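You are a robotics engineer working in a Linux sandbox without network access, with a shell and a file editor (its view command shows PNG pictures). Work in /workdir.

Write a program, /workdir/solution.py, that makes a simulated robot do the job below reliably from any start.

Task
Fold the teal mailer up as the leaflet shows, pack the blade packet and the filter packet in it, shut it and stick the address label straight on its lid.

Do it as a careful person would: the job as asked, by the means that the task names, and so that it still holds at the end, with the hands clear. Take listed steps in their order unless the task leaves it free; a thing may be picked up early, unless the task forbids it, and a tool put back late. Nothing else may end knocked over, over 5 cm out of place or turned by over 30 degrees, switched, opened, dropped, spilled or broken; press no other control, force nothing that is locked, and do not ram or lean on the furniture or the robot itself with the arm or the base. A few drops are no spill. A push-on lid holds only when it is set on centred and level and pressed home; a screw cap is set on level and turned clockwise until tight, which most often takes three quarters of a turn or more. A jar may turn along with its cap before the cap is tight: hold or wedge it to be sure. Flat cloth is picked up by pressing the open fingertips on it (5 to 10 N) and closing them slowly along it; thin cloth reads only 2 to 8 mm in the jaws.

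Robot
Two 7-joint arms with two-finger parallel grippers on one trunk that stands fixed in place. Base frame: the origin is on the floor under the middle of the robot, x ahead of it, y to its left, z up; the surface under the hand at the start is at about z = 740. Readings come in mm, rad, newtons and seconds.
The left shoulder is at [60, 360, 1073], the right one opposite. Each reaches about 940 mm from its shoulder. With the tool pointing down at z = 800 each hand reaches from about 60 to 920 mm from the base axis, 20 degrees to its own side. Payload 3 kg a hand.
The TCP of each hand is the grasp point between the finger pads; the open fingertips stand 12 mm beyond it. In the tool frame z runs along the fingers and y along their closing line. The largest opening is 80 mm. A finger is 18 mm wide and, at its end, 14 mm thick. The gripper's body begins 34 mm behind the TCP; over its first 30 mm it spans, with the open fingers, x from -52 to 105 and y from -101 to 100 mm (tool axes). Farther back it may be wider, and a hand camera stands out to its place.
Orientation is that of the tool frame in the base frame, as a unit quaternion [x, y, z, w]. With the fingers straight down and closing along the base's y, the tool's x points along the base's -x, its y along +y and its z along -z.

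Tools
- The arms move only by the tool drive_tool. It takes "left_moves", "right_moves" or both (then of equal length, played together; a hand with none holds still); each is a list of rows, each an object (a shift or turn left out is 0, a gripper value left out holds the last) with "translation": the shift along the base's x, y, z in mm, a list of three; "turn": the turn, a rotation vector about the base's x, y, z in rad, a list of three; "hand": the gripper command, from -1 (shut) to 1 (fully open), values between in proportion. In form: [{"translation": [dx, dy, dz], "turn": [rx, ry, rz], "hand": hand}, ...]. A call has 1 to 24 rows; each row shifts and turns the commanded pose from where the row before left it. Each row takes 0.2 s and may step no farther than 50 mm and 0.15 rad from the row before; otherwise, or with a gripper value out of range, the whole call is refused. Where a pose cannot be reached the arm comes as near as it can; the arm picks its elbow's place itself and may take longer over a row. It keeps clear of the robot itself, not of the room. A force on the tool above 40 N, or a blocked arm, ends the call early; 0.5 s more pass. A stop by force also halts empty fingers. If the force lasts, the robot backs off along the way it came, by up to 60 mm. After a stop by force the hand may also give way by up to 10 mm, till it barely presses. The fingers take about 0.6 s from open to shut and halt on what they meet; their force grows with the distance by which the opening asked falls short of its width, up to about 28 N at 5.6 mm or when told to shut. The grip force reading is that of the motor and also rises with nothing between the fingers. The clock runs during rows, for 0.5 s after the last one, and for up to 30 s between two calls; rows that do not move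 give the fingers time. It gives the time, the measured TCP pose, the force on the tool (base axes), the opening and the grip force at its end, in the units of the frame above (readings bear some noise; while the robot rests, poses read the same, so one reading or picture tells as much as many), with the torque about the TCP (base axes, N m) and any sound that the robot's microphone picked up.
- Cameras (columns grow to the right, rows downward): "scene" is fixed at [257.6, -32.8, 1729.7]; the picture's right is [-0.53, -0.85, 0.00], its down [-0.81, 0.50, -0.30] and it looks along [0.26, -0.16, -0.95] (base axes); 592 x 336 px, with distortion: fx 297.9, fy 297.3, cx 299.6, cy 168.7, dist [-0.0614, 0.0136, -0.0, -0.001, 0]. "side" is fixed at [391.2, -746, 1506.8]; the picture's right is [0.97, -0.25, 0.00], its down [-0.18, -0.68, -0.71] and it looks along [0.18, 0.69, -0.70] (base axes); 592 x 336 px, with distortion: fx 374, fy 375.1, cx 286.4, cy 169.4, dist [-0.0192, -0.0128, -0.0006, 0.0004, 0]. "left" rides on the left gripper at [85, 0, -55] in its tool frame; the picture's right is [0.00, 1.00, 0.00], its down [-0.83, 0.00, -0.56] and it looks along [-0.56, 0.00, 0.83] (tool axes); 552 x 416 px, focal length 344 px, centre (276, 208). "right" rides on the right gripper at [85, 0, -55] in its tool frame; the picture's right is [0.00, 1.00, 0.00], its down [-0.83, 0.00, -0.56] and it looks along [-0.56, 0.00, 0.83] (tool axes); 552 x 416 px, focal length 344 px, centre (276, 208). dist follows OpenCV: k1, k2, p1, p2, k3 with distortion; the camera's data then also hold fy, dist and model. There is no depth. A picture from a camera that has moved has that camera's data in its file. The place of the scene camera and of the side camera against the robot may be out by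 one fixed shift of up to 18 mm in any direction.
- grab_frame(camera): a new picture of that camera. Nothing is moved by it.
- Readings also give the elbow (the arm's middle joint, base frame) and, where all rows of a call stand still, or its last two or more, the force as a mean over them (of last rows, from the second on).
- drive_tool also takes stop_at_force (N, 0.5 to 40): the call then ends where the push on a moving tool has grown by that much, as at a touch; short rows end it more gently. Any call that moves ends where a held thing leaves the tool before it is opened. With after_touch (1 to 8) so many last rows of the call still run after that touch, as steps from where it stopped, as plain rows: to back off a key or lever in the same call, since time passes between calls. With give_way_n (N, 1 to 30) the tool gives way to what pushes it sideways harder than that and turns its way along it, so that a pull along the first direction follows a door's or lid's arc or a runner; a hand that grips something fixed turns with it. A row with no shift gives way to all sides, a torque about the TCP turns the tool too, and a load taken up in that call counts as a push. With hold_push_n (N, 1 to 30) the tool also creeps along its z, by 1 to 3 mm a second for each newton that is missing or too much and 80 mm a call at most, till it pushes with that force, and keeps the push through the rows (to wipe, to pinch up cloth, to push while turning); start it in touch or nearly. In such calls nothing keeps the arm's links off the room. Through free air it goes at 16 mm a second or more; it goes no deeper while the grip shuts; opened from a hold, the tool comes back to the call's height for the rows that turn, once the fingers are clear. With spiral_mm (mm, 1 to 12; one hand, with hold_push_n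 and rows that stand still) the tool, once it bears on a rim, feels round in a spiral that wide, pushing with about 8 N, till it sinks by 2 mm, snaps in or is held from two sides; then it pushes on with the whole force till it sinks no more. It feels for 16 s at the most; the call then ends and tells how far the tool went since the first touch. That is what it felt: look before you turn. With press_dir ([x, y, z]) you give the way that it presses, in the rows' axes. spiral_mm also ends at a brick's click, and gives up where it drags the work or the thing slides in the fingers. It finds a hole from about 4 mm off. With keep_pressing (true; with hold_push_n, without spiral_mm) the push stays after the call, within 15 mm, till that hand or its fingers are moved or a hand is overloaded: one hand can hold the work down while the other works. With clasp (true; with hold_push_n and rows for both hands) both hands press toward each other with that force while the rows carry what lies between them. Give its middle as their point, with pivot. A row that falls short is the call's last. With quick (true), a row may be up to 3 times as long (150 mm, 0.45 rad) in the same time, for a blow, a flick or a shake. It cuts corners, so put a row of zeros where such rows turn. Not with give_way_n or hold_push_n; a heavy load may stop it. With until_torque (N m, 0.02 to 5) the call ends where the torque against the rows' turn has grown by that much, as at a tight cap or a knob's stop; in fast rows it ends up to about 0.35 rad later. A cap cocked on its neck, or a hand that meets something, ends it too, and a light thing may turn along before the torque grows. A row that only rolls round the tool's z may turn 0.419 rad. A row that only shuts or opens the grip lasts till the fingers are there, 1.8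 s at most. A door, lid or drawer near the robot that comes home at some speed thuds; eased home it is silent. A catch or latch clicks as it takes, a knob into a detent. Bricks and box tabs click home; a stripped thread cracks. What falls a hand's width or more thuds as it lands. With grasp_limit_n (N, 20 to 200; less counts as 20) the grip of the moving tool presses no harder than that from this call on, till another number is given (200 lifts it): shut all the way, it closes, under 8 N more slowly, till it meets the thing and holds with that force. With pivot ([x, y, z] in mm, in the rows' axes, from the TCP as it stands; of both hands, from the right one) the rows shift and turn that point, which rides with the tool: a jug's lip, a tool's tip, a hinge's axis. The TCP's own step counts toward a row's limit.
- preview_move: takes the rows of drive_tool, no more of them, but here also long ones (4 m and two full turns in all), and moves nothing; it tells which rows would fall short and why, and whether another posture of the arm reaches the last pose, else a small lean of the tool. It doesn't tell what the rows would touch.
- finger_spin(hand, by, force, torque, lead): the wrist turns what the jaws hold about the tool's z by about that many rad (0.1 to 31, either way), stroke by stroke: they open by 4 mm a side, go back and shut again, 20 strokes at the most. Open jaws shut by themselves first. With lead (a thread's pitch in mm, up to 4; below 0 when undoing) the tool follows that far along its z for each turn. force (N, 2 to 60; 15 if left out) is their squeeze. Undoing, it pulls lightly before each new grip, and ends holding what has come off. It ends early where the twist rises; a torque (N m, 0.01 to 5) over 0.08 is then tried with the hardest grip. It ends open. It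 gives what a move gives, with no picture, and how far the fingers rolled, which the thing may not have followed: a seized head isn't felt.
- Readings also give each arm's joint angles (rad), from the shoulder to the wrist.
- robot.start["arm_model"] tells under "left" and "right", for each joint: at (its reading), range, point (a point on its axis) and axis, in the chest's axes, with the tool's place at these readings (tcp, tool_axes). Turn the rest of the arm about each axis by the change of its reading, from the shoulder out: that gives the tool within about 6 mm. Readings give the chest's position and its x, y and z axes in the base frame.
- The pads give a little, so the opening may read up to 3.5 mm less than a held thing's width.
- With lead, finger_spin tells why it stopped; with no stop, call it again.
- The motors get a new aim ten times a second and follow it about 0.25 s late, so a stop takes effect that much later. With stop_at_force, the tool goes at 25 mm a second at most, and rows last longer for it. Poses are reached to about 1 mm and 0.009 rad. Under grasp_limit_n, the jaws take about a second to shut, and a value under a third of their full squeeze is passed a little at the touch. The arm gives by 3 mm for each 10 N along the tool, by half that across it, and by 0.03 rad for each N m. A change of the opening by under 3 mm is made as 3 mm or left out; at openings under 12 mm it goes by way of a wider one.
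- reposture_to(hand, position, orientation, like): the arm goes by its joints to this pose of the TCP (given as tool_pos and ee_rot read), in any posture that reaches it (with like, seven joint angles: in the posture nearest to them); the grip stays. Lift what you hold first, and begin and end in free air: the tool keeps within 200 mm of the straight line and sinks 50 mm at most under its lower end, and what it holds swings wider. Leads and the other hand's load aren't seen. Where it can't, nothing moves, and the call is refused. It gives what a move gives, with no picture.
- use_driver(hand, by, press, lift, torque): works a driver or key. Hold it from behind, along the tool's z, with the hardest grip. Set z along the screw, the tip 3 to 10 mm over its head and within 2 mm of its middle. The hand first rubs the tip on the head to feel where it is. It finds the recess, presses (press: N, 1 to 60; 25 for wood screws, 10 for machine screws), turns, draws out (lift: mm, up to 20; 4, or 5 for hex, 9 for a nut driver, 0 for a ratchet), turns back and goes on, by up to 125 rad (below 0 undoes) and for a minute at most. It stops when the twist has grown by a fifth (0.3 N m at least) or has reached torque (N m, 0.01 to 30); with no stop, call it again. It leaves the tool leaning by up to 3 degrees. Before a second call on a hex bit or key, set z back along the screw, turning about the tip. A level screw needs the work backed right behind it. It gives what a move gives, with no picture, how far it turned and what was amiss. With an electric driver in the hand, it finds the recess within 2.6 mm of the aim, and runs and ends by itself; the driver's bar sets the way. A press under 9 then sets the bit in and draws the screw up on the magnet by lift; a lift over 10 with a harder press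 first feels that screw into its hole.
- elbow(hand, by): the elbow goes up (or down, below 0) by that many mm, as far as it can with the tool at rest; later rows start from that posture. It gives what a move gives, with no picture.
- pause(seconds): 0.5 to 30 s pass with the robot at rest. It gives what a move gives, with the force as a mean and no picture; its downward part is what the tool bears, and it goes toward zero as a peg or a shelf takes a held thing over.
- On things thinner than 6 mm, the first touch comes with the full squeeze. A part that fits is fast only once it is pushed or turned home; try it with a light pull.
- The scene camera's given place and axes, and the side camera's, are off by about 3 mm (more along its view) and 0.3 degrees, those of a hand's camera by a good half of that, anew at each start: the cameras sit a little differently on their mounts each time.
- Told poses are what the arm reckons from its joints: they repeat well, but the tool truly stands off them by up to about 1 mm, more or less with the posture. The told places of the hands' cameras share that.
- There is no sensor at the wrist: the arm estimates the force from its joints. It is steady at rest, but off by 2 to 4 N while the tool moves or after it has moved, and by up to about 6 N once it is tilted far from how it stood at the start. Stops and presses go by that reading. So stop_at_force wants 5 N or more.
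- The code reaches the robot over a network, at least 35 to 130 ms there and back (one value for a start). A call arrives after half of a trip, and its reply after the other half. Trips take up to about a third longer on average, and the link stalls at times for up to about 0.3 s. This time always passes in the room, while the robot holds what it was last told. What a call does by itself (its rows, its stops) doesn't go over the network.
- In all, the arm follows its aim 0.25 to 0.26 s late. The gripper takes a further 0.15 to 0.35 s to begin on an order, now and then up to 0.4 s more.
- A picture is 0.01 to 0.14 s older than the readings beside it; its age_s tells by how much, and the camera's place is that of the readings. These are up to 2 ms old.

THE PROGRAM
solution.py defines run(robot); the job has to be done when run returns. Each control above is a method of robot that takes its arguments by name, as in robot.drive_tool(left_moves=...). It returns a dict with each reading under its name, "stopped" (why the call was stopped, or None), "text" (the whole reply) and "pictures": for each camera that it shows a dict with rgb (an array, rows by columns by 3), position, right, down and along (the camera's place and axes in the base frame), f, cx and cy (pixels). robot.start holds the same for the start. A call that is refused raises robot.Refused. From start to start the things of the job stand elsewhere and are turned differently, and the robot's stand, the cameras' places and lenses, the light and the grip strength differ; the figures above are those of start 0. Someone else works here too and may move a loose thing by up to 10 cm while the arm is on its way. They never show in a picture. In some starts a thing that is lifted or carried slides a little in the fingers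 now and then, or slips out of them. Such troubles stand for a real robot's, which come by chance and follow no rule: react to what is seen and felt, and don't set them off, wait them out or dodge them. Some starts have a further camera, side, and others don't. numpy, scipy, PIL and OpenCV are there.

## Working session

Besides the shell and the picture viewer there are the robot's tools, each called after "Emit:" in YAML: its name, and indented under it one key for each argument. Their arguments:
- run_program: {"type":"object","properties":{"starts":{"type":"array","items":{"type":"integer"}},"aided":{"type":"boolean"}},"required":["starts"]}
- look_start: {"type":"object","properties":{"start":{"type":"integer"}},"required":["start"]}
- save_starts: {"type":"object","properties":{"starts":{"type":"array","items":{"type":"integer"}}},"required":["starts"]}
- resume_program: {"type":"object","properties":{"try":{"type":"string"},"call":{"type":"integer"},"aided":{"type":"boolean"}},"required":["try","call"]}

Start 0 reads:
time: 0.0
left_tool_pos: [663.2, 156.4, 1015.5]
left_ee_rot: [0.0, 1.0, 0.0, 0.0]
left_ft_force: [0.0, 0.0, 0.0]
left_ft_torque: [0.0, 0.0, 0.0]
left_finger_gap: 79.9
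left_finger_force: 0.1
left_joint angles: [0.218, 0.318, 0.119, 1.791, -0.042, 1.037, 0.353]
left_elbow: [229.9, 312.1, 1348.0]
right_tool_pos: [481.1, -253.6, 1073.5]
right_ee_rot: [0.0, 1.0, 0.0, 0.0]
right_ft_force: [0.0, 0.0, 0.0]
right_ft_torque: [0.0, 0.0, 0.0]
right_finger_gap: 79.9
right_finger_force: 0.2
right_joint angles: [0.124, -0.346, 0.117, 2.429, 0.045, 1.056, 0.211]
right_elbow: [28.9, -354.0, 1398.1]
chest position: [0.0, -0.0, 1072.8]
chest axes: [[1.0, 0.0004, 0.0], [-0.0004, 1.0, 0.0], [0.0, 0.0, 1.0]]
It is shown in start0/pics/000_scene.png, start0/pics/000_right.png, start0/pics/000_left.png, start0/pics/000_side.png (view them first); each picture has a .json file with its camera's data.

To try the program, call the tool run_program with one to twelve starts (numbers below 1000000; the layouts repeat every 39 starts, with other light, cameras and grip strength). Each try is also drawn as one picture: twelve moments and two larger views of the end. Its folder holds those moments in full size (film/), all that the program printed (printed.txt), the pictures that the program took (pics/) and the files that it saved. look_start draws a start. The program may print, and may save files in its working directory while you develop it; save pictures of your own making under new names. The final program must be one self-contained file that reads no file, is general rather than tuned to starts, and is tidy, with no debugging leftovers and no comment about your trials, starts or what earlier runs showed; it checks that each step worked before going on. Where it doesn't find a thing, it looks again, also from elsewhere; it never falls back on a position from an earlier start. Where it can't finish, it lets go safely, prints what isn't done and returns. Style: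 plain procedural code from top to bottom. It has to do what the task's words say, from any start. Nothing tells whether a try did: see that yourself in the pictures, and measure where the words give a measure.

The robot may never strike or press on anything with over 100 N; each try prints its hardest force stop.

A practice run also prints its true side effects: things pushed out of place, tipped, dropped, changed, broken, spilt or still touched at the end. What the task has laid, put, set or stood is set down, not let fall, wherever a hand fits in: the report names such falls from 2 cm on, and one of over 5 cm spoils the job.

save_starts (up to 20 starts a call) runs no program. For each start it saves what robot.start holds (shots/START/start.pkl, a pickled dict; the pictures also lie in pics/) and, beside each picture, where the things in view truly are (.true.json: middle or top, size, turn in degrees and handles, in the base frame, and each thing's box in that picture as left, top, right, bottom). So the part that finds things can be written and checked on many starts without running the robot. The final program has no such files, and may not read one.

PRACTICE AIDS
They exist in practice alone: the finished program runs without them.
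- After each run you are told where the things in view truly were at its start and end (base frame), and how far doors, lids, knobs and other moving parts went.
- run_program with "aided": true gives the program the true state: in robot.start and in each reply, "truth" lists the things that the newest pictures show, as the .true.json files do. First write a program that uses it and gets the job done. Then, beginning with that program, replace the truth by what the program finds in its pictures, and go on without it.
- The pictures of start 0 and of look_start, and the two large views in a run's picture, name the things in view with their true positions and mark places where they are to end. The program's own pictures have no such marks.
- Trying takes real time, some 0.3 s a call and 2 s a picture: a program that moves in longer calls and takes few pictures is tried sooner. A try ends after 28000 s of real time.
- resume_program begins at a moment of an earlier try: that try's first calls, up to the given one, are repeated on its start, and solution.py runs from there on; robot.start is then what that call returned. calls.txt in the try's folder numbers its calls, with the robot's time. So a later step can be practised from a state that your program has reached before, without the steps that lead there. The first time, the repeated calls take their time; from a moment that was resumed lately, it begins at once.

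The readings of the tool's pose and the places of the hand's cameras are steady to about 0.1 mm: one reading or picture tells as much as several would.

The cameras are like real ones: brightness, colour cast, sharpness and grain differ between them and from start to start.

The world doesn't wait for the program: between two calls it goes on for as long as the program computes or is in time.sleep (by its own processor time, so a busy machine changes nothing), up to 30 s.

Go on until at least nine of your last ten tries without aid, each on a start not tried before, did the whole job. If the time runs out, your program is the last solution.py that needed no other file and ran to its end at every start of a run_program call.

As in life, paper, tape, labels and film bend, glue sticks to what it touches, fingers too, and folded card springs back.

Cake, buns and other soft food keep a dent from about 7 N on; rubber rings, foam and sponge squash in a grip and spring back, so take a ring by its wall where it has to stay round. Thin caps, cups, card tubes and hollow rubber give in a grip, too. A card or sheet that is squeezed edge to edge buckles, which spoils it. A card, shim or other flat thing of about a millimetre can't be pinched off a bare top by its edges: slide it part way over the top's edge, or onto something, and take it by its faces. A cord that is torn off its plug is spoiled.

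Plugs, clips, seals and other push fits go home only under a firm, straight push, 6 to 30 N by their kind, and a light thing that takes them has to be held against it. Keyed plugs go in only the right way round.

```bash
cd /workdir; ls -laR . | head -50; cat start0/pics/*.json; nproc; free -g; python3 -V; pip list 2>/dev/null
```

```text
.:
total 16
drwxr-xr-x  4 agent agent 4096 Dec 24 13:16 .
drwxr-xr-x 22 root  root  4096 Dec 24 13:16 ..
drwxr-xr-x  2 agent agent 4096 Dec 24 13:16 pics
drwxr-xr-x  3 agent agent 4096 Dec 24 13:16 start0

./pics:
total 8
drwxr-xr-x 2 agent agent 4096 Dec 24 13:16 .
drwxr-xr-x 4 agent agent 4096 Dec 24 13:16 ..

./start0:
total 12
drwxr-xr-x 3 agent agent 4096 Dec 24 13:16 .
drwxr-xr-x 4 agent agent 4096 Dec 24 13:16 ..
drwxr-xr-x 2 agent agent 4096 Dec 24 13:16 pics

./start0/pics:
total 1312
drwxr-xr-x 2 agent agent   4096 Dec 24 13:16 .
drwxr-xr-x 3 agent agent   4096 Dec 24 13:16 ..
-rw-r--r-- 1 agent agent    192 Jan  1  1970 000_left.json
-rw-r--r-- 1 agent agent 314750 Jan  1  1970 000_left.png
-rw-r--r-- 1 agent agent    191 Jan  1  1970 000_right.json
-rw-r--r-- 1 agent agent 369113 Jan  1  1970 000_right.png
-rw-r--r-- 1 agent agent    273 Jan  1  1970 000_scene.json
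-rw-r--r-- 1 agent agent 306796 Jan  1  1970 000_scene.png
-rw-r--r-- 1 agent agent    277 Jan  1  1970 000_side.json
-rw-r--r-- 1 agent agent 320570 Jan  1  1970 000_side.png
{"position": [579.6, 156.3, 1070.1], "right": [0.0001, 1.0, -0.0001], "down": [0.8268, -0.0, 0.5625], "along": [0.5625, -0.0002, -0.8268], "f": 343.7, "cx": 276.0, "cy": 208.0, "age_s": 0.023}{"position": [396.5, -252.5, 1129.3], "right": [-0.0005, 1.0, -0.0003], "down": [0.8267, 0.0006, 0.5626], "along": [0.5626, 0.0, -0.8267], "f": 343.7, "cx": 276.0, "cy": 208.0, "age_s": 0.04}{"position": [257.6, -32.8, 1729.7], "right": [-0.5262, -0.8504, 0.0], "down": [-0.8112, 0.5019, -0.3001], "along": [0.2552, -0.1579, -0.9539], "f": 297.9, "cx": 299.6, "cy": 168.7, "fy": 297.3, "dist": [-0.0614, 0.0136, -0.0, -0.001, 0], "model": "radial", "age_s": 0.084}{"position": [391.2, -746.0, 1506.8], "right": [0.9683, -0.2499, 0.0], "down": [-0.1761, -0.6822, -0.7097], "along": [0.1774, 0.6871, -0.7045], "f": 374.0, "cx": 286.4, "cy": 169.4, "fy": 375.1, "dist": [-0.0192, -0.0128, -0.0006, 0.0004, 0], "model": "radial", "age_s": 0.062}2
               total        used        free      shared  buff/cache   available
Mem:               3           0           3           0           0           3
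Swap:              0           0           0
Python 3.13.15
```

View /workdir/start0/pics/000_scene.png

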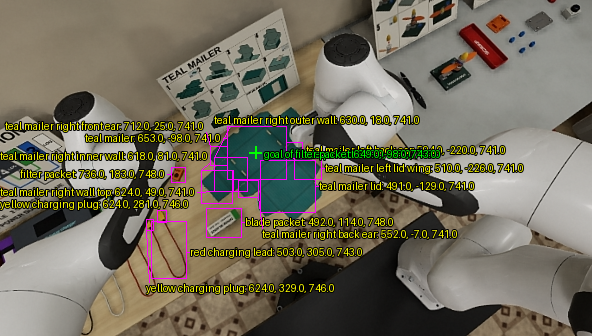

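View /workdir/start0/pics/000_side.png

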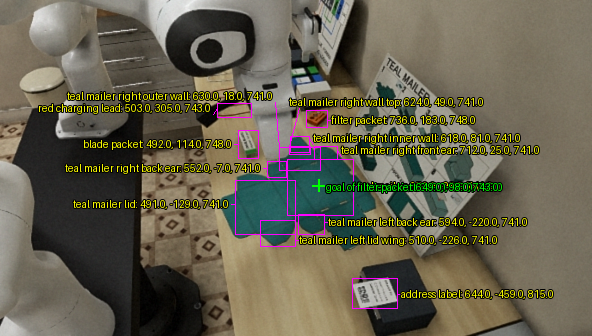

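View /workdir/start0/pics/000_left.png

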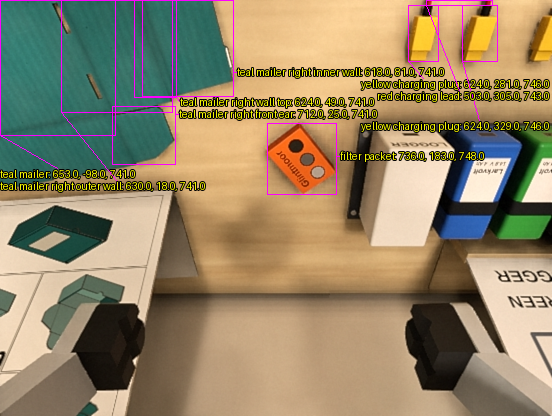

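View /workdir/start0/pics/000_right.png

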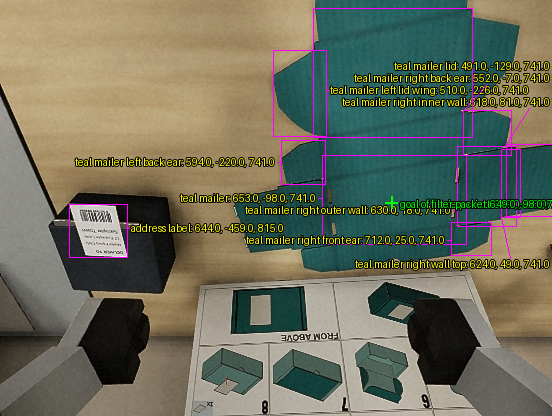

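Emit:
save_starts:
  starts: [0,1,2,3,4,5,6,7,8,9,10,11,12,13,14,15,16,17,18,19]

```text
shots/0: start.pkl, pics/000_scene.true.json, pics/000_right.true.json, pics/000_left.true.json, pics/000_side.true.json
shots/1: start.pkl, pics/000_scene.true.json, pics/000_right.true.json, pics/000_left.true.json, pics/000_side.true.json
shots/2: start.pkl, pics/000_scene.true.json, pics/000_right.true.json, pics/000_left.true.json, pics/000_side.true.json
shots/3: start.pkl, pics/000_scene.true.json, pics/000_right.true.json, pics/000_left.true.json, pics/000_side.true.json
shots/4: start.pkl, pics/000_scene.true.json, pics/000_right.true.json, pics/000_left.true.json, pics/000_side.true.json
shots/5: start.pkl, pics/000_scene.true.json, pics/000_right.true.json, pics/000_left.true.json, pics/000_side.true.json
shots/6: start.pkl, pics/000_scene.true.json, pics/000_right.true.json, pics/000_left.true.json, pics/000_side.true.json
shots/7: start.pkl, pics/000_scene.true.json, pics/000_right.true.json, pics/000_left.true.json, pics/000_side.true.json
shots/8: start.pkl, pics/000_scene.true.json, pics/000_right.true.json, pics/000_left.true.json, pics/000_side.true.json
shots/9: start.pkl, pics/000_scene.true.json, pics/000_right.true.json, pics/000_left.true.json, pics/000_side.true.json
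shots/10: start.pkl, pics/000_scene.true.json, pics/000_right.true.json, pics/000_left.true.json, pics/000_side.true.json
shots/11: start.pkl, pics/000_scene.true.json, pics/000_right.true.json, pics/000_left.true.json, pics/000_side.true.json
shots/12: start.pkl, pics/000_scene.true.json, pics/000_right.true.json, pics/000_left.true.json, pics/000_side.true.json
shots/13: start.pkl, pics/000_scene.true.json, pics/000_right.true.json, pics/000_left.true.json, pics/000_side.true.json
shots/14: start.pkl, pics/000_scene.true.json, pics/000_right.true.json, pics/000_left.true.json, pics/000_side.true.json
shots/15: start.pkl, pics/000_scene.true.json, pics/000_right.true.json, pics/000_left.true.json, pics/000_side.true.json
shots/16: start.pkl, pics/000_scene.true.json, pics/000_right.true.json, pics/000_left.true.json, pics/000_side.true.json
shots/17: start.pkl, pics/000_scene.true.json, pics/000_right.true.json, pics/000_left.true.json, pics/000_side.true.json
shots/18: start.pkl, pics/000_scene.true.json, pics/000_right.true.json, pics/000_left.true.json, pics/000_side.true.json
shots/19: start.pkl, pics/000_scene.true.json, pics/000_right.true.json, pics/000_left.true.json, pics/000_side.true.json
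```

```bash
cd /workdir; python3 -c "
import numpy, scipy, cv2, PIL
print(numpy.__version__, scipy.__version__, cv2.__version__, PIL.__version__)
try:
    import matplotlib; print('mpl')
except Exception as e: print(e)
try:
    import mujoco; print('mujoco')
except Exception as e: print(e)
"; ls -R shots | head -40
```

```text
2.3.5 1.16.1 4.12.0 12.3.0
No module named 'matplotlib'
mujoco
shots:
0
1
10
11
12
13
14
15
16
17
18
19
2
3
4
5
6
7
8
9

shots/0:
pics
start.pkl

shots/0/pics:
000_left.json
000_left.png
000_left.true.json
000_right.json
000_right.png
000_right.true.json
000_scene.json
000_scene.png
000_scene.true.json
000_side.json
000_side.png
000_side.true.json
```

Emit:
save_starts:
  starts: [20,21,22,23,24,25,26,27,28,29,30,31,32,33,34,35,36,37,38]

```text
shots/20: start.pkl, pics/000_scene.true.json, pics/000_right.true.json, pics/000_left.true.json, pics/000_side.true.json
shots/21: start.pkl, pics/000_scene.true.json, pics/000_right.true.json, pics/000_left.true.json, pics/000_side.true.json
shots/22: start.pkl, pics/000_scene.true.json, pics/000_right.true.json, pics/000_left.true.json, pics/000_side.true.json
shots/23: start.pkl, pics/000_scene.true.json, pics/000_right.true.json, pics/000_left.true.json, pics/000_side.true.json
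shots/24: start.pkl, pics/000_scene.true.json, pics/000_right.true.json, pics/000_left.true.json, pics/000_side.true.json
shots/25: start.pkl, pics/000_scene.true.json, pics/000_right.true.json, pics/000_left.true.json, pics/000_side.true.json
shots/26: start.pkl, pics/000_scene.true.json, pics/000_right.true.json, pics/000_left.true.json, pics/000_side.true.json
shots/27: start.pkl, pics/000_scene.true.json, pics/000_right.true.json, pics/000_left.true.json, pics/000_side.true.json
shots/28: start.pkl, pics/000_scene.true.json, pics/000_right.true.json, pics/000_left.true.json, pics/000_side.true.json
shots/29: start.pkl, pics/000_scene.true.json, pics/000_right.true.json, pics/000_left.true.json, pics/000_side.true.json
shots/30: start.pkl, pics/000_scene.true.json, pics/000_right.true.json, pics/000_left.true.json, pics/000_side.true.json
shots/31: start.pkl, pics/000_scene.true.json, pics/000_right.true.json, pics/000_left.true.json, pics/000_side.true.json
shots/32: start.pkl, pics/000_scene.true.json, pics/000_right.true.json, pics/000_left.true.json, pics/000_side.true.json
shots/33: start.pkl, pics/000_scene.true.json, pics/000_right.true.json, pics/000_left.true.json, pics/000_side.true.json
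shots/34: start.pkl, pics/000_scene.true.json, pics/000_right.true.json, pics/000_left.true.json, pics/000_side.true.json
shots/35: start.pkl, pics/000_scene.true.json, pics/000_right.true.json, pics/000_left.true.json, pics/000_side.true.json
shots/36: start.pkl, pics/000_scene.true.json, pics/000_right.true.json, pics/000_left.true.json, pics/000_side.true.json
shots/37: start.pkl, pics/000_scene.true.json, pics/000_right.true.json, pics/000_left.true.json, pics/000_side.true.json
shots/38: start.pkl, pics/000_scene.true.json, pics/000_right.true.json, pics/000_left.true.json, pics/000_side.true.json
```

```bash
cd /workdir; cat shots/0/pics/000_scene.true.json; echo; echo; cat shots/0/pics/000_right.true.json; python3 -c "
import pickle
d=pickle.load(open('shots/0/start.pkl','rb'))
for k,v in d.items():
    if k!='pictures': print(k, repr(v))
for k,v in d['pictures'].items(): print(k, {a:(b if a!='rgb' else b.shape) for a,b in v.items()})
"
```

```text
{"time_s": 0.0, "things": [{"name": "teal mailer", "centre": [653.0, -98.0, 741.0], "size": [176.0, 108.0, 3.0], "yaw": 101.0, "tilt": 0, "foot_top_z": [740.0, 743.0], "box": [227, 126, 286, 179]}, {"name": "blade packet", "centre": [492.0, 114.0, 748.0], "size": [110.0, 34.0, 17.0], "yaw": 94.0, "tilt": 0, "foot_top_z": [740.0, 757.0], "box": [206, 208, 241, 237]}, {"name": "teal mailer inside", "top": [649.0, -98.0, 743.0], "size": [132.0, 81.0], "yaw": 101.0}, {"name": "filter packet", "centre": [736.0, 183.0, 748.0], "size": [62.0, 42.0, 17.0], "yaw": -141.0, "tilt": 0, "foot_top_z": [740.0, 757.0], "box": [171, 167, 185, 182]}, {"name": "address label", "centre": [644.0, -459.0, 815.0], "size": [50.0, 75.0, 0.0], "yaw": -93.0, "tilt": 0, "foot_top_z": [815.0, 816.0]}, {"name": "teal mailer right inner wall", "centre":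 [618.0, 81.0, 741.0], "handles": [[614.0, 101.0, 741.0]], "moves": "turns", "axis": [0.98, 0.19, 0.0], "pivot": [623.0, 53.0, 741.0], "now": 0.0, "shut_open": [90.0, 0.0], "box": [201, 170, 232, 203]}, {"name": "teal mailer right wall top", "centre": [624.0, 49.0, 741.0], "moves": "turns", "axis": [0.98, 0.19, 0.0], "pivot": [624.0, 46.0, 741.0], "now": 0.0, "shut_open": [90.0, 0.0], "box": [214, 170, 233, 191]}, {"name": "yellow charging plug", "centre": [624.0, 281.0, 746.0], "size": [17.0, 12.0, 34.0], "yaw": -90.0, "tilt": 90, "foot_top_z": [740.0, 752.0], "box": [157, 210, 166, 222]}, {"name": "teal mailer right front ear", "centre": [712.0, 25.0, 741.0], "handles": [[705.0, 42.0, 741.0]], "moves": "turns", "axis": [0.98, 0.19, 0.0], "pivot": [719.0, 2.0, 741.0], "now": -0.0, "shut_open": [90.0, 0.0], "box": [210, 146, 227, 165]}, {"name": "teal mailer right outer wall", "centre": [630.0, 18.0, 741.0], "moves": "turns", "axis": [0.98, 0.19, 0.0], "pivot": [636.0, -11.0, 741.0], "now": -0.0, "shut_open": [90.0, 0.0], "box": [214, 157, 247, 191]}, {"name": "yellow charging plug", "centre": [624.0, 329.0, 746.0], "size": [17.0, 12.0, 34.0], "yaw": -90.0, "tilt": 90, "foot_top_z": [740.0, 752.0], "box": [146, 219, 153, 230]}, {"name": "teal mailer left lid wing", "centre": [510.0, -226.0, 741.0], "handles": [[503.0, -247.0, 741.0]], "moves": "turns", "axis": [-0.98, -0.19, 0.0], "pivot": [508.0, -205.0, 741.0], "now": 0.0, "shut_open": [90.0, 0.0], "box": [294, 158, 321, 179]}, {"name": "teal mailer right back ear", "centre": [552.0, -7.0, 741.0], "handles": [[552.0, 12.0, 741.0]], "moves": "turns", "axis": [0.98, 0.19, 0.0], "pivot": [554.0, -30.0, 741.0], "now": 0.0, "shut_open": [90.0, 0.0], "box": [238, 180, 258, 197]}, {"name": "red charging lead", "centre": [503.0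, 305.0, 743.0], "corners": [[420.0, 322.0, 742.0], [419.0, 293.0, 742.0], [601.0, 281.0, 746.0], [601.0, 329.0, 746.0]], "top_z": 746.0, "box": [151, 221, 186, 278]}, {"name": "teal mailer left back ear", "centre": [594.0, -220.0, 741.0], "handles": [[601.0, -237.0, 741.0]], "moves": "turns", "axis": [-0.98, -0.19, 0.0], "pivot": [587.0, -197.0, 741.0], "now": 0.0, "shut_open": [90.0, 0.0], "box": [286, 142, 302, 158]}, {"name": "teal mailer lid", "centre": [491.0, -129.0, 741.0], "moves": "turns", "axis": [-0.19, 0.98, 0.0], "pivot": [543.0, -119.0, 741.0], "now": -0.0, "shut_open": [90.0, 0.0], "box": [260, 160, 315, 212]}]}

{"time_s": 0.0, "things": [{"name": "teal mailer", "centre": [653.0, -98.0, 741.0], "size": [176.0, 108.0, 3.0], "yaw": 101.0, "tilt": 0, "foot_top_z": [740.0, 743.0], "box": [322, 155, 466, 244]}, {"name": "blade packet", "centre": [492.0, 114.0, 748.0], "size": [110.0, 34.0, 17.0], "yaw": 94.0, "tilt": 0, "foot_top_z": [740.0, 757.0]}, {"name": "teal mailer inside", "top": [649.0, -98.0, 743.0], "size": [132.0, 81.0], "yaw": 101.0}, {"name": "filter packet", "centre": [736.0, 183.0, 748.0], "size": [62.0, 42.0, 17.0], "yaw": -141.0, "tilt": 0, "foot_top_z": [740.0, 757.0]}, {"name": "address label", "centre": [644.0, -459.0, 815.0], "size": [50.0, 75.0, 0.0], "yaw": -93.0, "tilt": 0, "foot_top_z": [815.0, 816.0], "box": [69, 204, 127, 257]}, {"name": "teal mailer right inner wall", "centre": [618.0, 81.0, 741.0], "handles": [[614.0, 101.0, 741.0]], "moves": "turns", "axis": [0.98, 0.19, 0.0], "pivot": [623.0, 53.0, 741.0], "now": 0.0, "shut_open": [90.0, 0.0], "box": [506, 144, 552, 216]}, {"name": "teal mailer right wall top", "centre": [624.0, 49.0, 741.0], "moves": "turns", "axis": [0.98, 0.19, 0.0], "pivot": [624.0, 46.0, 741.0], "now": 0.0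, "shut_open": [90.0, 0.0], "box": [501, 149, 520, 217]}, {"name": "yellow charging plug", "centre": [624.0, 281.0, 746.0], "size": [17.0, 12.0, 34.0], "yaw": -90.0, "tilt": 90, "foot_top_z": [740.0, 752.0]}, {"name": "teal mailer right front ear", "centre": [712.0, 25.0, 741.0], "handles": [[705.0, 42.0, 741.0]], "moves": "turns", "axis": [0.98, 0.19, 0.0], "pivot": [719.0, 2.0, 741.0], "now": -0.0, "shut_open": [90.0, 0.0], "box": [451, 222, 491, 255]}, {"name": "teal mailer right outer wall", "centre": [630.0, 18.0, 741.0], "moves": "turns", "axis": [0.98, 0.19, 0.0], "pivot": [636.0, -11.0, 741.0], "now": -0.0, "shut_open": [90.0, 0.0], "box": [457, 146, 516, 226]}, {"name": "yellow charging plug", "centre": [624.0, 329.0, 746.0], "size": [17.0, 12.0, 34.0], "yaw": -90.0, "tilt": 90, "foot_top_z": [740.0, 752.0]}, {"name": "teal mailer left lid wing", "centre": [510.0, -226.0, 741.0], "handles": [[503.0, -247.0, 741.0]], "moves": "turns", "axis": [-0.98, -0.19, 0.0], "pivot": [508.0, -205.0, 741.0], "now": 0.0, "shut_open": [90.0, 0.0], "box": [273, 50, 326, 136]}, {"name": "teal mailer right back ear", "centre": [552.0, -7.0, 741.0], "handles": [[552.0, 12.0, 741.0]], "moves": "turns", "axis": [0.98, 0.19, 0.0], "pivot": [554.0, -30.0, 741.0], "now": 0.0, "shut_open": [90.0, 0.0], "box": [463, 110, 511, 155]}, {"name": "red charging lead", "centre": [503.0, 305.0, 743.0], "corners": [[420.0, 322.0, 742.0], [419.0, 293.0, 742.0], [601.0, 281.0, 746.0], [601.0, 329.0, 746.0]], "top_z": 746.0}, {"name": "teal mailer left back ear", "centre": [594.0, -220.0, 741.0], "handles": [[601.0, -237.0, 741.0]], "moves": "turns", "axis": [-0.98, -0.19, 0.0], "pivot": [587.0, -197.0, 741.0], "now": 0.0, "shut_open": [90.0, 0.0], "box": [281, 140, 325, 184]}, {"name": "teal mailer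 lid", "centre": [491.0, -129.0, 741.0], "moves": "turns", "axis": [-0.19, 0.98, 0.0], "pivot": [543.0, -119.0, 741.0], "now": -0.0, "shut_open": [90.0, 0.0], "box": [313, 8, 472, 137]}]}stopped None
text 'time: 0.0\nleft_tool_pos: [663.2, 156.4, 1015.5]\nleft_ee_rot: [0.0, 1.0, 0.0, 0.0]\nleft_ft_force: [0.0, 0.0, 0.0]\nleft_ft_torque: [0.0, 0.0, 0.0]\nleft_finger_gap: 79.9\nleft_finger_force: 0.1\nleft_joint angles: [0.218, 0.318, 0.119, 1.791, -0.042, 1.037, 0.353]\nleft_elbow: [229.9, 312.1, 1348.0]\nright_tool_pos: [481.1, -253.6, 1073.5]\nright_ee_rot: [0.0, 1.0, 0.0, 0.0]\nright_ft_force: [0.0, 0.0, 0.0]\nright_ft_torque: [0.0, 0.0, 0.0]\nright_finger_gap: 79.9\nright_finger_force: 0.2\nright_joint angles: [0.124, -0.346, 0.117, 2.429, 0.045, 1.056, 0.211]\nright_elbow: [28.9, -354.0, 1398.1]\nchest position: [0.0, -0.0, 1072.8]\nchest axes: [[1.0, 0.0004, 0.0], [-0.0004, 1.0, 0.0], [0.0, 0.0, 1.0]]'
time 0.0
left_tool_pos [663.2, 156.4, 1015.5]
left_ee_rot [0.0, 1.0, 0.0, 0.0]
left_ft_force [0.0, 0.0, 0.0]
left_ft_torque [0.0, 0.0, 0.0]
left_finger_gap 79.9
left_finger_force 0.1
left_joint angles [0.218, 0.318, 0.119, 1.791, -0.042, 1.037, 0.353]
left_elbow [229.9, 312.1, 1348.0]
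right_tool_pos [481.1, -253.6, 1073.5]
right_ee_rot [0.0, 1.0, 0.0, 0.0]
right_ft_force [0.0, 0.0, 0.0]
right_ft_torque [0.0, 0.0, 0.0]
right_finger_gap 79.9
right_finger_force 0.2
right_joint angles [0.124, -0.346, 0.117, 2.429, 0.045, 1.056, 0.211]
right_elbow [28.9, -354.0, 1398.1]
chest position [0.0, -0.0, 1072.8]
chest axes [[1.0, 0.0004, 0.0], [-0.0004, 1.0, 0.0], [0.0, 0.0, 1.0]]
arm_model {'left': {'at': [0.21834, 0.318, 0.11921, 1.79053, -0.04276, 1.03585, 0.35308], 'range': [[-2.86234, 2.86234], [-1.72788, 1.72788], [-2.86234, 2.86234], [0.10472, 3.03687], [-2.86234, 2.86234], [-0.57596, 3.12414], [-3.64774, 2.07694]], 'point': [[60.0, 360.0, 0.0], [60.0, 360.0, 0.0], [156.5, 338.6, 300.2], [230.3, 312.2, 274.5], [580.8, 186.5, 149.5], [580.8, 186.5, 149.5], [663.3, 156.1, 42.5]], 'axis': [[0.0, 0.0, -1.0], [0.2166, 0.9763, 0.0], [-0.3053, 0.0677, -0.9498], [0.3253, 0.9449, -0.0372], [-0.8068, 0.2979, 0.5101], [0.3461, 0.9382, -0.0004], [0.0006, 0.0002, 1.0]], 'slides': [False, False, False, False, False, False, False], 'tcp': [663.3, 156.0, -57.5], 'tool_axes': [[-1.0, 0.0004, 0.0006], [0.0004, 1.0, -0.0002], [-0.0006, -0.0002, -1.0]]}, 'right': {'at': [0.12322, -0.34505, 0.11694, 2.4295, 0.04503, 1.05575, 0.21066], 'range': [[-2.86234, 2.86234], [-1.72788, 1.72788], [-2.86234, 2.86234], [0.10472, 3.03687], [-2.86234, 2.86234], [-0.57596, 3.12414], [-3.64774, 2.07694]], 'point': [[60.0, -360.0, 0.0], [60.0, -360.0, 0.0], [-46.1, -373.1, 297.4], [29.3, -354.1, 325.1], [394.9, -272.0, 207.5], [394.9, -272.0, 207.5], [480.9, -253.6, 100.5]], 'axis': [[0.0, 0.0, 1.0], [-0.123, 0.9924, 0.0], [-0.3357, -0.0416, 0.9411], [-0.2311, 0.9721, -0.0395], [0.8508, 0.1822, -0.4929], [-0.2095, 0.9778, -0.0002], [-0.0004, -0.0003, -1.0]], 'slides': [False, False, False, False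, False, False, False], 'tcp': [480.9, -253.6, 0.5], 'tool_axes': [[-1.0, -0.0004, 0.0004], [-0.0004, 1.0, -0.0003], [-0.0004, -0.0003, -1.0]]}}
scene {'position': array([ 257.6,  -32.8, 1729.7]), 'right': array([-0.5262, -0.8504,  0.    ]), 'down': array([-0.8112,  0.5019, -0.3001]), 'along': array([ 0.2552, -0.1579, -0.9539]), 'f': 297.9, 'cx': 299.6, 'cy': 168.7, 'fy': 297.3, 'dist': array([-0.0614,  0.0136, -0.    , -0.001 ,  0.    ]), 'model': 'radial', 'age_s': 0.084, 'rgb': (336, 592, 3)}
right {'position': array([ 396.5, -252.5, 1129.3]), 'right': array([-5.e-04,  1.e+00, -3.e-04]), 'down': array([8.267e-01, 6.000e-04, 5.626e-01]), 'along': array([ 0.5626,  0.    , -0.8267]), 'f': 343.7, 'cx': 276.0, 'cy': 208.0, 'age_s': 0.04, 'rgb': (416, 552, 3)}
left {'position': array([ 579.6,  156.3, 1070.1]), 'right': array([ 1.e-04,  1.e+00, -1.e-04]), 'down': array([ 0.8268, -0.    ,  0.5625]), 'along': array([ 5.625e-01, -2.000e-04, -8.268e-01]), 'f': 343.7, 'cx': 276.0, 'cy': 208.0, 'age_s': 0.023, 'rgb': (416, 552, 3)}
side {'position': array([ 391.2, -746. , 1506.8]), 'right': array([ 0.9683, -0.2499,  0.    ]), 'down': array([-0.1761, -0.6822, -0.7097]), 'along': array([ 0.1774,  0.6871, -0.7045]), 'f': 374.0, 'cx': 286.4, 'cy': 169.4, 'fy': 375.1, 'dist': array([-0.0192, -0.0128, -0.0006,  0.0004,  0.    ]), 'model': 'radial', 'age_s': 0.062, 'rgb': (336, 592, 3)}
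```

```bash
cd /workdir; mkdir -p tools out; cat > tools/summ.py <<'E'
import json,glob,pickle,numpy as np
allnames={}
for s in range(39):
    th={}
    for f in glob.glob(f'shots/{s}/pics/*.true.json'):
        for t in json.load(open(f))['things']:
            th[t['name']]=t
    d=pickle.load(open(f'shots/{s}/start.pkl','rb'))
    ms=[n for n in th if n.endswith('mailer')]
    print(s,list(d['pictures']), 'chest',d['chest position'])
    for n in th:
        allnames.setdefault(n,[]).append(s)
        if n.endswith('mailer') or 'packet' in n or 'label' in n:
            t=th[n]; print('   ',n,t['centre'],t['size'],t['yaw'])
for n,v in allnames.items(): print(n,len(v))
E
python3 tools/summ.py
```

```text
0 ['scene', 'right', 'left', 'side'] chest [0.0, -0.0, 1072.8]
    teal mailer [653.0, -98.0, 741.0] [176.0, 108.0, 3.0] 101.0
    blade packet [492.0, 114.0, 748.0] [110.0, 34.0, 17.0] 94.0
    filter packet [736.0, 183.0, 748.0] [62.0, 42.0, 17.0] -141.0
    address label [644.0, -459.0, 815.0] [50.0, 75.0, 0.0] -93.0
1 ['scene', 'right', 'left', 'side'] chest [0.0, 0.1, 1072.8]
    teal mailer [495.0, -83.0, 741.0] [176.0, 108.0, 3.0] -85.0
    blade packet [776.0, 234.0, 748.0] [110.0, 34.0, 17.0] 45.0
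    filter packet [784.0, 69.0, 748.0] [62.0, 42.0, 17.0] -18.0
    address label [674.0, -301.0, 815.0] [50.0, 75.0, 0.0] -92.0
    label feeder [719.0, -303.0, 777.0] [120.0, 118.0, 75.0] -92.0
2 ['scene', 'right', 'left', 'side'] chest [0.1, -0.0, 1073.0]
    teal mailer [664.0, -96.0, 741.0] [176.0, 108.0, 3.0] 66.0
    blade packet [675.0, 259.0, 748.0] [110.0, 34.0, 17.0] -173.0
    filter packet [576.0, 174.0, 748.0] [62.0, 42.0, 17.0] -49.0
    address label [794.0, -359.0, 815.0] [50.0, 75.0, 0.0] -73.0
3 ['scene', 'right', 'left', 'side'] chest [0.0, -0.1, 1073.1]
    teal mailer [592.0, -119.0, 741.0] [176.0, 108.0, 3.0] -88.0
    blade packet [707.0, 252.0, 748.0] [110.0, 34.0, 17.0] 86.0
    filter packet [643.0, 153.0, 748.0] [62.0, 42.0, 17.0] 1.0
    address label [623.0, -409.0, 815.0] [50.0, 75.0, 0.0] -62.0
    label feeder [663.0, -388.0, 777.0] [120.0, 118.0, 75.0] -62.0
4 ['scene', 'right', 'left', 'side'] chest [0.1, 0.1, 1073.0]
    teal mailer [488.0, -152.0, 741.0] [176.0, 108.0, 3.0] -99.0
    blade packet [570.0, 125.0, 748.0] [110.0, 34.0, 17.0] -125.0
    filter packet [435.0, 170.0, 748.0] [62.0, 42.0, 17.0] -94.0
    address label [603.0, -460.0, 815.0] [50.0, 75.0, 0.0] -69.0
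5 ['scene', 'right', 'left', 'side'] chest [-0.0, -0.0, 1073.0]
    teal mailer [531.0, -42.0, 741.0] [176.0, 108.0, 3.0] -83.0
    blade packet [735.0, 276.0, 748.0] [110.0, 34.0, 17.0] -159.0
    filter packet [627.0, 152.0, 748.0] [62.0, 42.0, 17.0] 34.0
    address label [639.0, -369.0, 815.0] [50.0, 75.0, 0.0] -85.0
    label feeder [684.0, -365.0, 777.0] [120.0, 118.0, 75.0] -85.0
6 ['scene', 'right', 'left', 'side'] chest [-0.2, -0.1, 1073.1]
    teal mailer [581.0, -101.0, 741.0] [176.0, 108.0, 3.0] 68.0
    blade packet [570.0, 258.0, 748.0] [110.0, 34.0, 17.0] -81.0
    filter packet [756.0, 263.0, 748.0] [62.0, 42.0, 17.0] -16.0
    address label [610.0, -366.0, 815.0] [50.0, 75.0, 0.0] -86.0
    label feeder [656.0, -362.0, 777.0] [120.0, 118.0, 75.0] -86.0
7 ['scene', 'right', 'left', 'side'] chest [0.0, 0.1, 1073.0]
    teal mailer [492.0, -180.0, 741.0] [176.0, 108.0, 3.0] -78.0
    blade packet [698.0, 198.0, 748.0] [110.0, 34.0, 17.0] 137.0
    filter packet [653.0, 85.0, 748.0] [62.0, 42.0, 17.0] -33.0
    address label [589.0, -449.0, 815.0] [50.0, 75.0, 0.0] -64.0
    label feeder [630.0, -429.0, 777.0] [120.0, 118.0, 75.0] -64.0
8 ['scene', 'right', 'left', 'side'] chest [0.1, -0.3, 1072.9]
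    teal mailer [485.0, -171.0, 741.0] [176.0, 108.0, 3.0] -96.0
    blade packet [533.0, 150.0, 748.0] [110.0, 34.0, 17.0] -168.0
    filter packet [662.0, 106.0, 748.0] [62.0, 42.0, 17.0] 40.0
    address label [546.0, -449.0, 815.0] [50.0, 75.0, 0.0] -92.0
    label feeder [591.0, -450.0, 777.0] [120.0, 118.0, 75.0] -92.0
9 ['scene', 'right', 'left', 'side'] chest [-0.1, -0.3, 1073.0]
    teal mailer [422.0, -48.0, 741.0] [176.0, 108.0, 3.0] -100.0
    blade packet [518.0, 233.0, 748.0] [110.0, 34.0, 17.0] -61.0
    filter packet [640.0, 225.0, 748.0] [62.0, 42.0, 17.0] 93.0
    address label [580.0, -327.0, 815.0] [50.0, 75.0, 0.0] -100.0
    label feeder [624.0, -336.0, 777.0] [120.0, 118.0, 75.0] -100.0
10 ['scene', 'right', 'left', 'side'] chest [-0.0, -0.0, 1073.0]
    teal mailer [449.0, -67.0, 741.0] [176.0, 108.0, 3.0] -93.0
    blade packet [567.0, 184.0, 748.0] [110.0, 34.0, 17.0] -153.0
    filter packet [721.0, 118.0, 748.0] [62.0, 42.0, 17.0] -110.0
    address label [644.0, -366.0, 815.0] [50.0, 75.0, 0.0] -69.0
    label feeder [686.0, -349.0, 777.0] [120.0, 118.0, 75.0] -69.0
11 ['scene', 'right', 'left', 'side'] chest [0.1, 0.1, 1072.8]
    teal mailer [649.0, -23.0, 741.0] [176.0, 108.0, 3.0] 115.0
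    blade packet [574.0, 231.0, 748.0] [110.0, 34.0, 17.0] -33.0
    filter packet [721.0, 278.0, 748.0] [62.0, 42.0, 17.0] 99.0
    address label [681.0, -314.0, 815.0] [50.0, 75.0, 0.0] -114.0
    label feeder [723.0, -332.0, 777.0] [120.0, 118.0, 75.0] -114.0
12 ['scene', 'right', 'left', 'side'] chest [0.1, -0.2, 1073.0]
    teal mailer [606.0, -31.0, 741.0] [176.0, 108.0, 3.0] -87.0
    blade packet [647.0, 283.0, 748.0] [110.0, 34.0, 17.0] -179.0
    filter packet [703.0, 160.0, 748.0] [62.0, 42.0, 17.0] 64.0
    address label [720.0, -355.0, 815.0] [50.0, 75.0, 0.0] -81.0
    label feeder [764.0, -348.0, 777.0] [120.0, 118.0, 75.0] -81.0
13 ['scene', 'right', 'left', 'side'] chest [-0.1, 0.1, 1073.0]
    teal mailer [591.0, -22.0, 741.0] [176.0, 108.0, 3.0] -69.0
    blade packet [840.0, 194.0, 748.0] [110.0, 34.0, 17.0] 27.0
    filter packet [635.0, 200.0, 748.0] [62.0, 42.0, 17.0] -27.0
    address label [772.0, -424.0, 815.0] [50.0, 75.0, 0.0] -116.0
14 ['scene', 'right', 'left', 'side'] chest [-0.1, 0.1, 1073.1]
    teal mailer [528.0, -49.0, 741.0] [176.0, 108.0, 3.0] -119.0
    blade packet [746.0, 119.0, 748.0] [110.0, 34.0, 17.0] 57.0
    filter packet [526.0, 199.0, 748.0] [62.0, 42.0, 17.0] 109.0
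    address label [556.0, -402.0, 815.0] [50.0, 75.0, 0.0] -95.0
    label feeder [601.0, -406.0, 777.0] [120.0, 118.0, 75.0] -95.0
15 ['scene', 'right', 'left', 'side'] chest [0.1, -0.0, 1073.0]
    teal mailer [627.0, 99.0, 741.0] [176.0, 108.0, 3.0] -114.0
    blade packet [544.0, 296.0, 748.0] [110.0, 34.0, 17.0] 119.0
    filter packet [817.0, 286.0, 748.0] [62.0, 42.0, 17.0] 141.0
    address label [736.0, -312.0, 815.0] [50.0, 75.0, 0.0] -100.0
16 ['scene', 'right', 'left', 'side'] chest [-0.2, 0.0, 1073.0]
    teal mailer [513.0, -56.0, 741.0] [176.0, 108.0, 3.0] -61.0
    blade packet [462.0, 234.0, 748.0] [110.0, 34.0, 17.0] 164.0
    filter packet [585.0, 253.0, 748.0] [62.0, 42.0, 17.0] -19.0
    address label [609.0, -414.0, 815.0] [50.0, 75.0, 0.0] -80.0
17 ['scene', 'right', 'left', 'side'] chest [-0.1, 0.1, 1072.9]
    teal mailer [600.0, -6.0, 741.0] [176.0, 108.0, 3.0] -71.0
    blade packet [593.0, 240.0, 748.0] [110.0, 34.0, 17.0] -169.0
    filter packet [721.0, 314.0, 748.0] [62.0, 42.0, 17.0] -168.0
    address label [675.0, -330.0, 815.0] [50.0, 75.0, 0.0] -61.0
18 ['scene', 'right', 'left', 'side'] chest [0.0, -0.1, 1072.9]
    teal mailer [614.0, -49.0, 741.0] [176.0, 108.0, 3.0] -81.0
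    blade packet [684.0, 180.0, 748.0] [110.0, 34.0, 17.0] 119.0
    filter packet [548.0, 260.0, 748.0] [62.0, 42.0, 17.0] -124.0
    address label [693.0, -324.0, 815.0] [50.0, 75.0, 0.0] -94.0
    label feeder [738.0, -327.0, 777.0] [120.0, 118.0, 75.0] -94.0
19 ['scene', 'right', 'left', 'side'] chest [-0.0, -0.1, 1072.9]
    teal mailer [587.0, 2.0, 741.0] [176.0, 108.0, 3.0] -52.0
    blade packet [676.0, 278.0, 748.0] [110.0, 34.0, 17.0] 6.0
    filter packet [555.0, 288.0, 748.0] [62.0, 42.0, 17.0] -15.0
    address label [700.0, -352.0, 815.0] [50.0, 75.0, 0.0] -98.0
20 ['scene', 'right', 'left', 'side'] chest [-0.1, 0.0, 1073.0]
    teal mailer [539.0, 8.0, 741.0] [176.0, 108.0, 3.0] -118.0
    blade packet [593.0, 264.0, 748.0] [110.0, 34.0, 17.0] -23.0
    filter packet [730.0, 193.0, 748.0] [62.0, 42.0, 17.0] -96.0
    address label [685.0, -400.0, 815.0] [50.0, 75.0, 0.0] -108.0
    label feeder [728.0, -414.0, 777.0] [120.0, 118.0, 75.0] -108.0
21 ['scene', 'right', 'left', 'side'] chest [-0.1, 0.0, 1073.1]
    teal mailer [502.0, -49.0, 741.0] [176.0, 108.0, 3.0] -92.0
    blade packet [590.0, 250.0, 748.0] [110.0, 34.0, 17.0] -26.0
    filter packet [743.0, 135.0, 748.0] [62.0, 42.0, 17.0] -97.0
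    address label [600.0, -378.0, 815.0] [50.0, 75.0, 0.0] -93.0
    label feeder [646.0, -381.0, 777.0] [120.0, 118.0, 75.0] -93.0
22 ['scene', 'right', 'left', 'side'] chest [-0.1, -0.1, 1072.8]
    teal mailer [595.0, -57.0, 741.0] [176.0, 108.0, 3.0] -65.0
    blade packet [566.0, 318.0, 748.0] [110.0, 34.0, 17.0] 147.0
    filter packet [781.0, 197.0, 748.0] [62.0, 42.0, 17.0] -73.0
    address label [725.0, -316.0, 815.0] [50.0, 75.0, 0.0] -62.0
    label feeder [765.0, -295.0, 777.0] [120.0, 118.0, 75.0] -62.0
23 ['scene', 'right', 'left', 'side'] chest [0.0, 0.0, 1073.1]
    teal mailer [630.0, -22.0, 741.0] [176.0, 108.0, 3.0] 52.0
    blade packet [664.0, 245.0, 748.0] [110.0, 34.0, 17.0] -87.0
    filter packet [853.0, 243.0, 748.0] [62.0, 42.0, 17.0] 180.0
    address label [696.0, -330.0, 815.0] [50.0, 75.0, 0.0] -90.0
24 ['scene', 'right', 'left', 'side'] chest [-0.0, 0.1, 1073.0]
    teal mailer [512.0, -50.0, 741.0] [176.0, 108.0, 3.0] -80.0
    blade packet [577.0, 313.0, 748.0] [110.0, 34.0, 17.0] -33.0
    filter packet [793.0, 122.0, 748.0] [62.0, 42.0, 17.0] -174.0
    address label [644.0, -334.0, 815.0] [50.0, 75.0, 0.0] -117.0
    label feeder [685.0, -354.0, 777.0] [120.0, 118.0, 75.0] -117.0
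25 ['scene', 'right', 'left', 'side'] chest [-0.1, 0.0, 1073.0]
    teal mailer [552.0, -112.0, 741.0] [176.0, 108.0, 3.0] -86.0
    blade packet [730.0, 208.0, 748.0] [110.0, 34.0, 17.0] -145.0
    filter packet [662.0, 96.0, 748.0] [62.0, 42.0, 17.0] -153.0
    address label [758.0, -436.0, 815.0] [50.0, 75.0, 0.0] -58.0
26 ['scene', 'right', 'left', 'side'] chest [-0.1, -0.1, 1072.9]
    teal mailer [433.0, -33.0, 741.0] [176.0, 108.0, 3.0] -86.0
    blade packet [571.0, 187.0, 748.0] [110.0, 34.0, 17.0] 8.0
    filter packet [383.0, 232.0, 748.0] [62.0, 42.0, 17.0] -21.0
    address label [570.0, -335.0, 815.0] [50.0, 75.0, 0.0] -83.0
    label feeder [615.0, -330.0, 777.0] [120.0, 118.0, 75.0] -83.0
27 ['scene', 'right', 'left', 'side'] chest [-0.1, 0.1, 1073.1]
    teal mailer [530.0, -113.0, 741.0] [176.0, 108.0, 3.0] -117.0
    blade packet [719.0, 226.0, 748.0] [110.0, 34.0, 17.0] -46.0
    filter packet [510.0, 112.0, 748.0] [62.0, 42.0, 17.0] 173.0
    address label [676.0, -344.0, 815.0] [50.0, 75.0, 0.0] -109.0
28 ['scene', 'right', 'left', 'side'] chest [0.1, 0.0, 1072.9]
    teal mailer [602.0, -67.0, 741.0] [176.0, 108.0, 3.0] -54.0
    blade packet [546.0, 208.0, 748.0] [110.0, 34.0, 17.0] 49.0
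    filter packet [796.0, 308.0, 748.0] [62.0, 42.0, 17.0] -163.0
    address label [558.0, -330.0, 815.0] [50.0, 75.0, 0.0] -114.0
    label feeder [600.0, -349.0, 777.0] [120.0, 118.0, 75.0] -114.0
29 ['scene', 'right', 'left', 'side'] chest [-0.2, 0.2, 1072.9]
    teal mailer [429.0, -145.0, 741.0] [176.0, 108.0, 3.0] -70.0
    blade packet [509.0, 182.0, 748.0] [110.0, 34.0, 17.0] -150.0
    filter packet [738.0, 166.0, 748.0] [62.0, 42.0, 17.0] -116.0
    address label [458.0, -462.0, 815.0] [50.0, 75.0, 0.0] -66.0
    label feeder [500.0, -444.0, 777.0] [120.0, 118.0, 75.0] -66.0
30 ['scene', 'right', 'left', 'side'] chest [-0.2, -0.1, 1073.0]
    teal mailer [728.0, 52.0, 741.0] [176.0, 108.0, 3.0] 75.0
    blade packet [629.0, 313.0, 748.0] [110.0, 34.0, 17.0] -176.0
    filter packet [785.0, 358.0, 748.0] [62.0, 42.0, 17.0] -96.0
    address label [651.0, -228.0, 815.0] [50.0, 75.0, 0.0] -112.0
    label feeder [693.0, -245.0, 777.0] [120.0, 118.0, 75.0] -112.0
31 ['scene', 'right', 'left', 'side'] chest [-0.1, -0.0, 1073.0]
    teal mailer [595.0, -122.0, 741.0] [176.0, 108.0, 3.0] -90.0
    blade packet [574.0, 214.0, 748.0] [110.0, 34.0, 17.0] 47.0
    filter packet [721.0, 181.0, 748.0] [62.0, 42.0, 17.0] -72.0
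    address label [614.0, -404.0, 815.0] [50.0, 75.0, 0.0] -94.0
    label feeder [659.0, -407.0, 777.0] [120.0, 118.0, 75.0] -94.0
32 ['scene', 'right', 'left', 'side'] chest [-0.2, -0.0, 1073.1]
    teal mailer [542.0, -45.0, 741.0] [176.0, 108.0, 3.0] -93.0
    blade packet [558.0, 264.0, 748.0] [110.0, 34.0, 17.0] 160.0
    filter packet [704.0, 207.0, 748.0] [62.0, 42.0, 17.0] 163.0
    address label [722.0, -279.0, 815.0] [50.0, 75.0, 0.0] -65.0
    label feeder [763.0, -260.0, 777.0] [120.0, 118.0, 75.0] -65.0
33 ['scene', 'right', 'left', 'side'] chest [-0.0, 0.1, 1073.3]
    teal mailer [568.0, 103.0, 741.0] [176.0, 108.0, 3.0] -92.0
    blade packet [696.0, 380.0, 748.0] [110.0, 34.0, 17.0] 156.0
    filter packet [721.0, 280.0, 748.0] [62.0, 42.0, 17.0] -122.0
    address label [640.0, -256.0, 815.0] [50.0, 75.0, 0.0] -54.0
    label feeder [677.0, -229.0, 777.0] [120.0, 118.0, 75.0] -54.0
34 ['scene', 'right', 'left', 'side'] chest [-0.1, -0.1, 1073.0]
    teal mailer [578.0, -26.0, 741.0] [176.0, 108.0, 3.0] -59.0
    blade packet [596.0, 186.0, 748.0] [110.0, 34.0, 17.0] 145.0
    filter packet [529.0, 282.0, 748.0] [62.0, 42.0, 17.0] 147.0
    address label [656.0, -359.0, 815.0] [50.0, 75.0, 0.0] -112.0
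    label feeder [698.0, -376.0, 777.0] [120.0, 118.0, 75.0] -112.0
35 ['scene', 'right', 'left', 'side'] chest [0.1, 0.2, 1073.0]
    teal mailer [678.0, -31.0, 741.0] [176.0, 108.0, 3.0] 37.0
    blade packet [574.0, 271.0, 748.0] [110.0, 34.0, 17.0] -27.0
    filter packet [719.0, 303.0, 748.0] [62.0, 42.0, 17.0] 62.0
    address label [574.0, -268.0, 815.0] [50.0, 75.0, 0.0] -89.0
    label feeder [619.0, -267.0, 777.0] [120.0, 118.0, 75.0] -89.0
36 ['scene', 'right', 'left', 'side'] chest [-0.2, 0.3, 1073.0]
    teal mailer [439.0, -127.0, 741.0] [176.0, 108.0, 3.0] -111.0
    blade packet [549.0, 205.0, 748.0] [110.0, 34.0, 17.0] 154.0
    filter packet [663.0, 175.0, 748.0] [62.0, 42.0, 17.0] -29.0
    address label [549.0, -392.0, 815.0] [50.0, 75.0, 0.0] -101.0
    label feeder [593.0, -400.0, 777.0] [120.0, 118.0, 75.0] -101.0
37 ['scene', 'right', 'left', 'side'] chest [0.0, -0.2, 1073.0]
    teal mailer [612.0, -98.0, 741.0] [176.0, 108.0, 3.0] -57.0
    blade packet [532.0, 211.0, 748.0] [110.0, 34.0, 17.0] -75.0
    filter packet [803.0, 149.0, 748.0] [62.0, 42.0, 17.0] -179.0
    address label [761.0, -477.0, 815.0] [50.0, 75.0, 0.0] -78.0
38 ['scene', 'right', 'left', 'side'] chest [0.0, 0.1, 1073.2]
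    teal mailer [521.0, -141.0, 741.0] [176.0, 108.0, 3.0] -77.0
    blade packet [708.0, 123.0, 748.0] [110.0, 34.0, 17.0] -109.0
    filter packet [555.0, 105.0, 748.0] [62.0, 42.0, 17.0] 113.0
    address label [655.0, -330.0, 815.0] [50.0, 75.0, 0.0] -88.0
teal mailer 39
blade packet 39
teal mailer inside 39
filter packet 39
address label 39
teal mailer right inner wall 33
teal mailer right wall top 32
yellow charging plug 22
teal mailer right front ear 20
teal mailer right outer wall 29
teal mailer left lid wing 18
teal mailer right back ear 26
red charging lead 17
teal mailer left back ear 24
teal mailer lid 9
label feeder 26
teal mailer right lid wing 19
teal mailer left inner wall 35
teal mailer left wall top 33
teal mailer left outer wall 21
teal mailer front wall 13
teal mailer left front ear 14
teal mailer back wall 13
mailer leaflet 1
teal mailer tuck flap 4
cracked propeller 1
```

```bash
cd /workdir; cat > tools/mont.py <<'E'
import sys,cv2,numpy as np
def mont(files,out,cols=3,scale=1.0,labels=None):
    ims=[cv2.imread(f) if isinstance(f,str) else f for f in files]
    h=max(i.shape[0] for i in ims); w=max(i.shape[1] for i in ims)
    rows=(len(ims)+cols-1)//cols
    M=np.zeros((rows*h,cols*w,3),np.uint8)
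    for k,i in enumerate(ims):
        i=i.copy()
        lab=labels[k] if labels else (files[k][-24:] if isinstance(files[k],str) else '')
        cv2.putText(i,lab,(4,14),cv2.FONT_HERSHEY_SIMPLEX,0.45,(0,255,255),1)
        M[k//cols*h:k//cols*h+i.shape[0],k%cols*w:k%cols*w+i.shape[1]]=i
    if scale!=1: M=cv2.resize(M,None,fx=scale,fy=scale,interpolation=cv2.INTER_CUBIC if scale>1 else cv2.INTER_AREA)
    cv2.imwrite(out,M)
if __name__=='__main__':
    mont(sys.argv[4:],sys.argv[1],int(sys.argv[2]),float(sys.argv[3]))
E
python3 tools/mont.py out/m.png 3 1 shots/{0,1,2,3,4,5,6,7,8,9,10,11}/pics/000_scene.png
```

```text
(no output)
```

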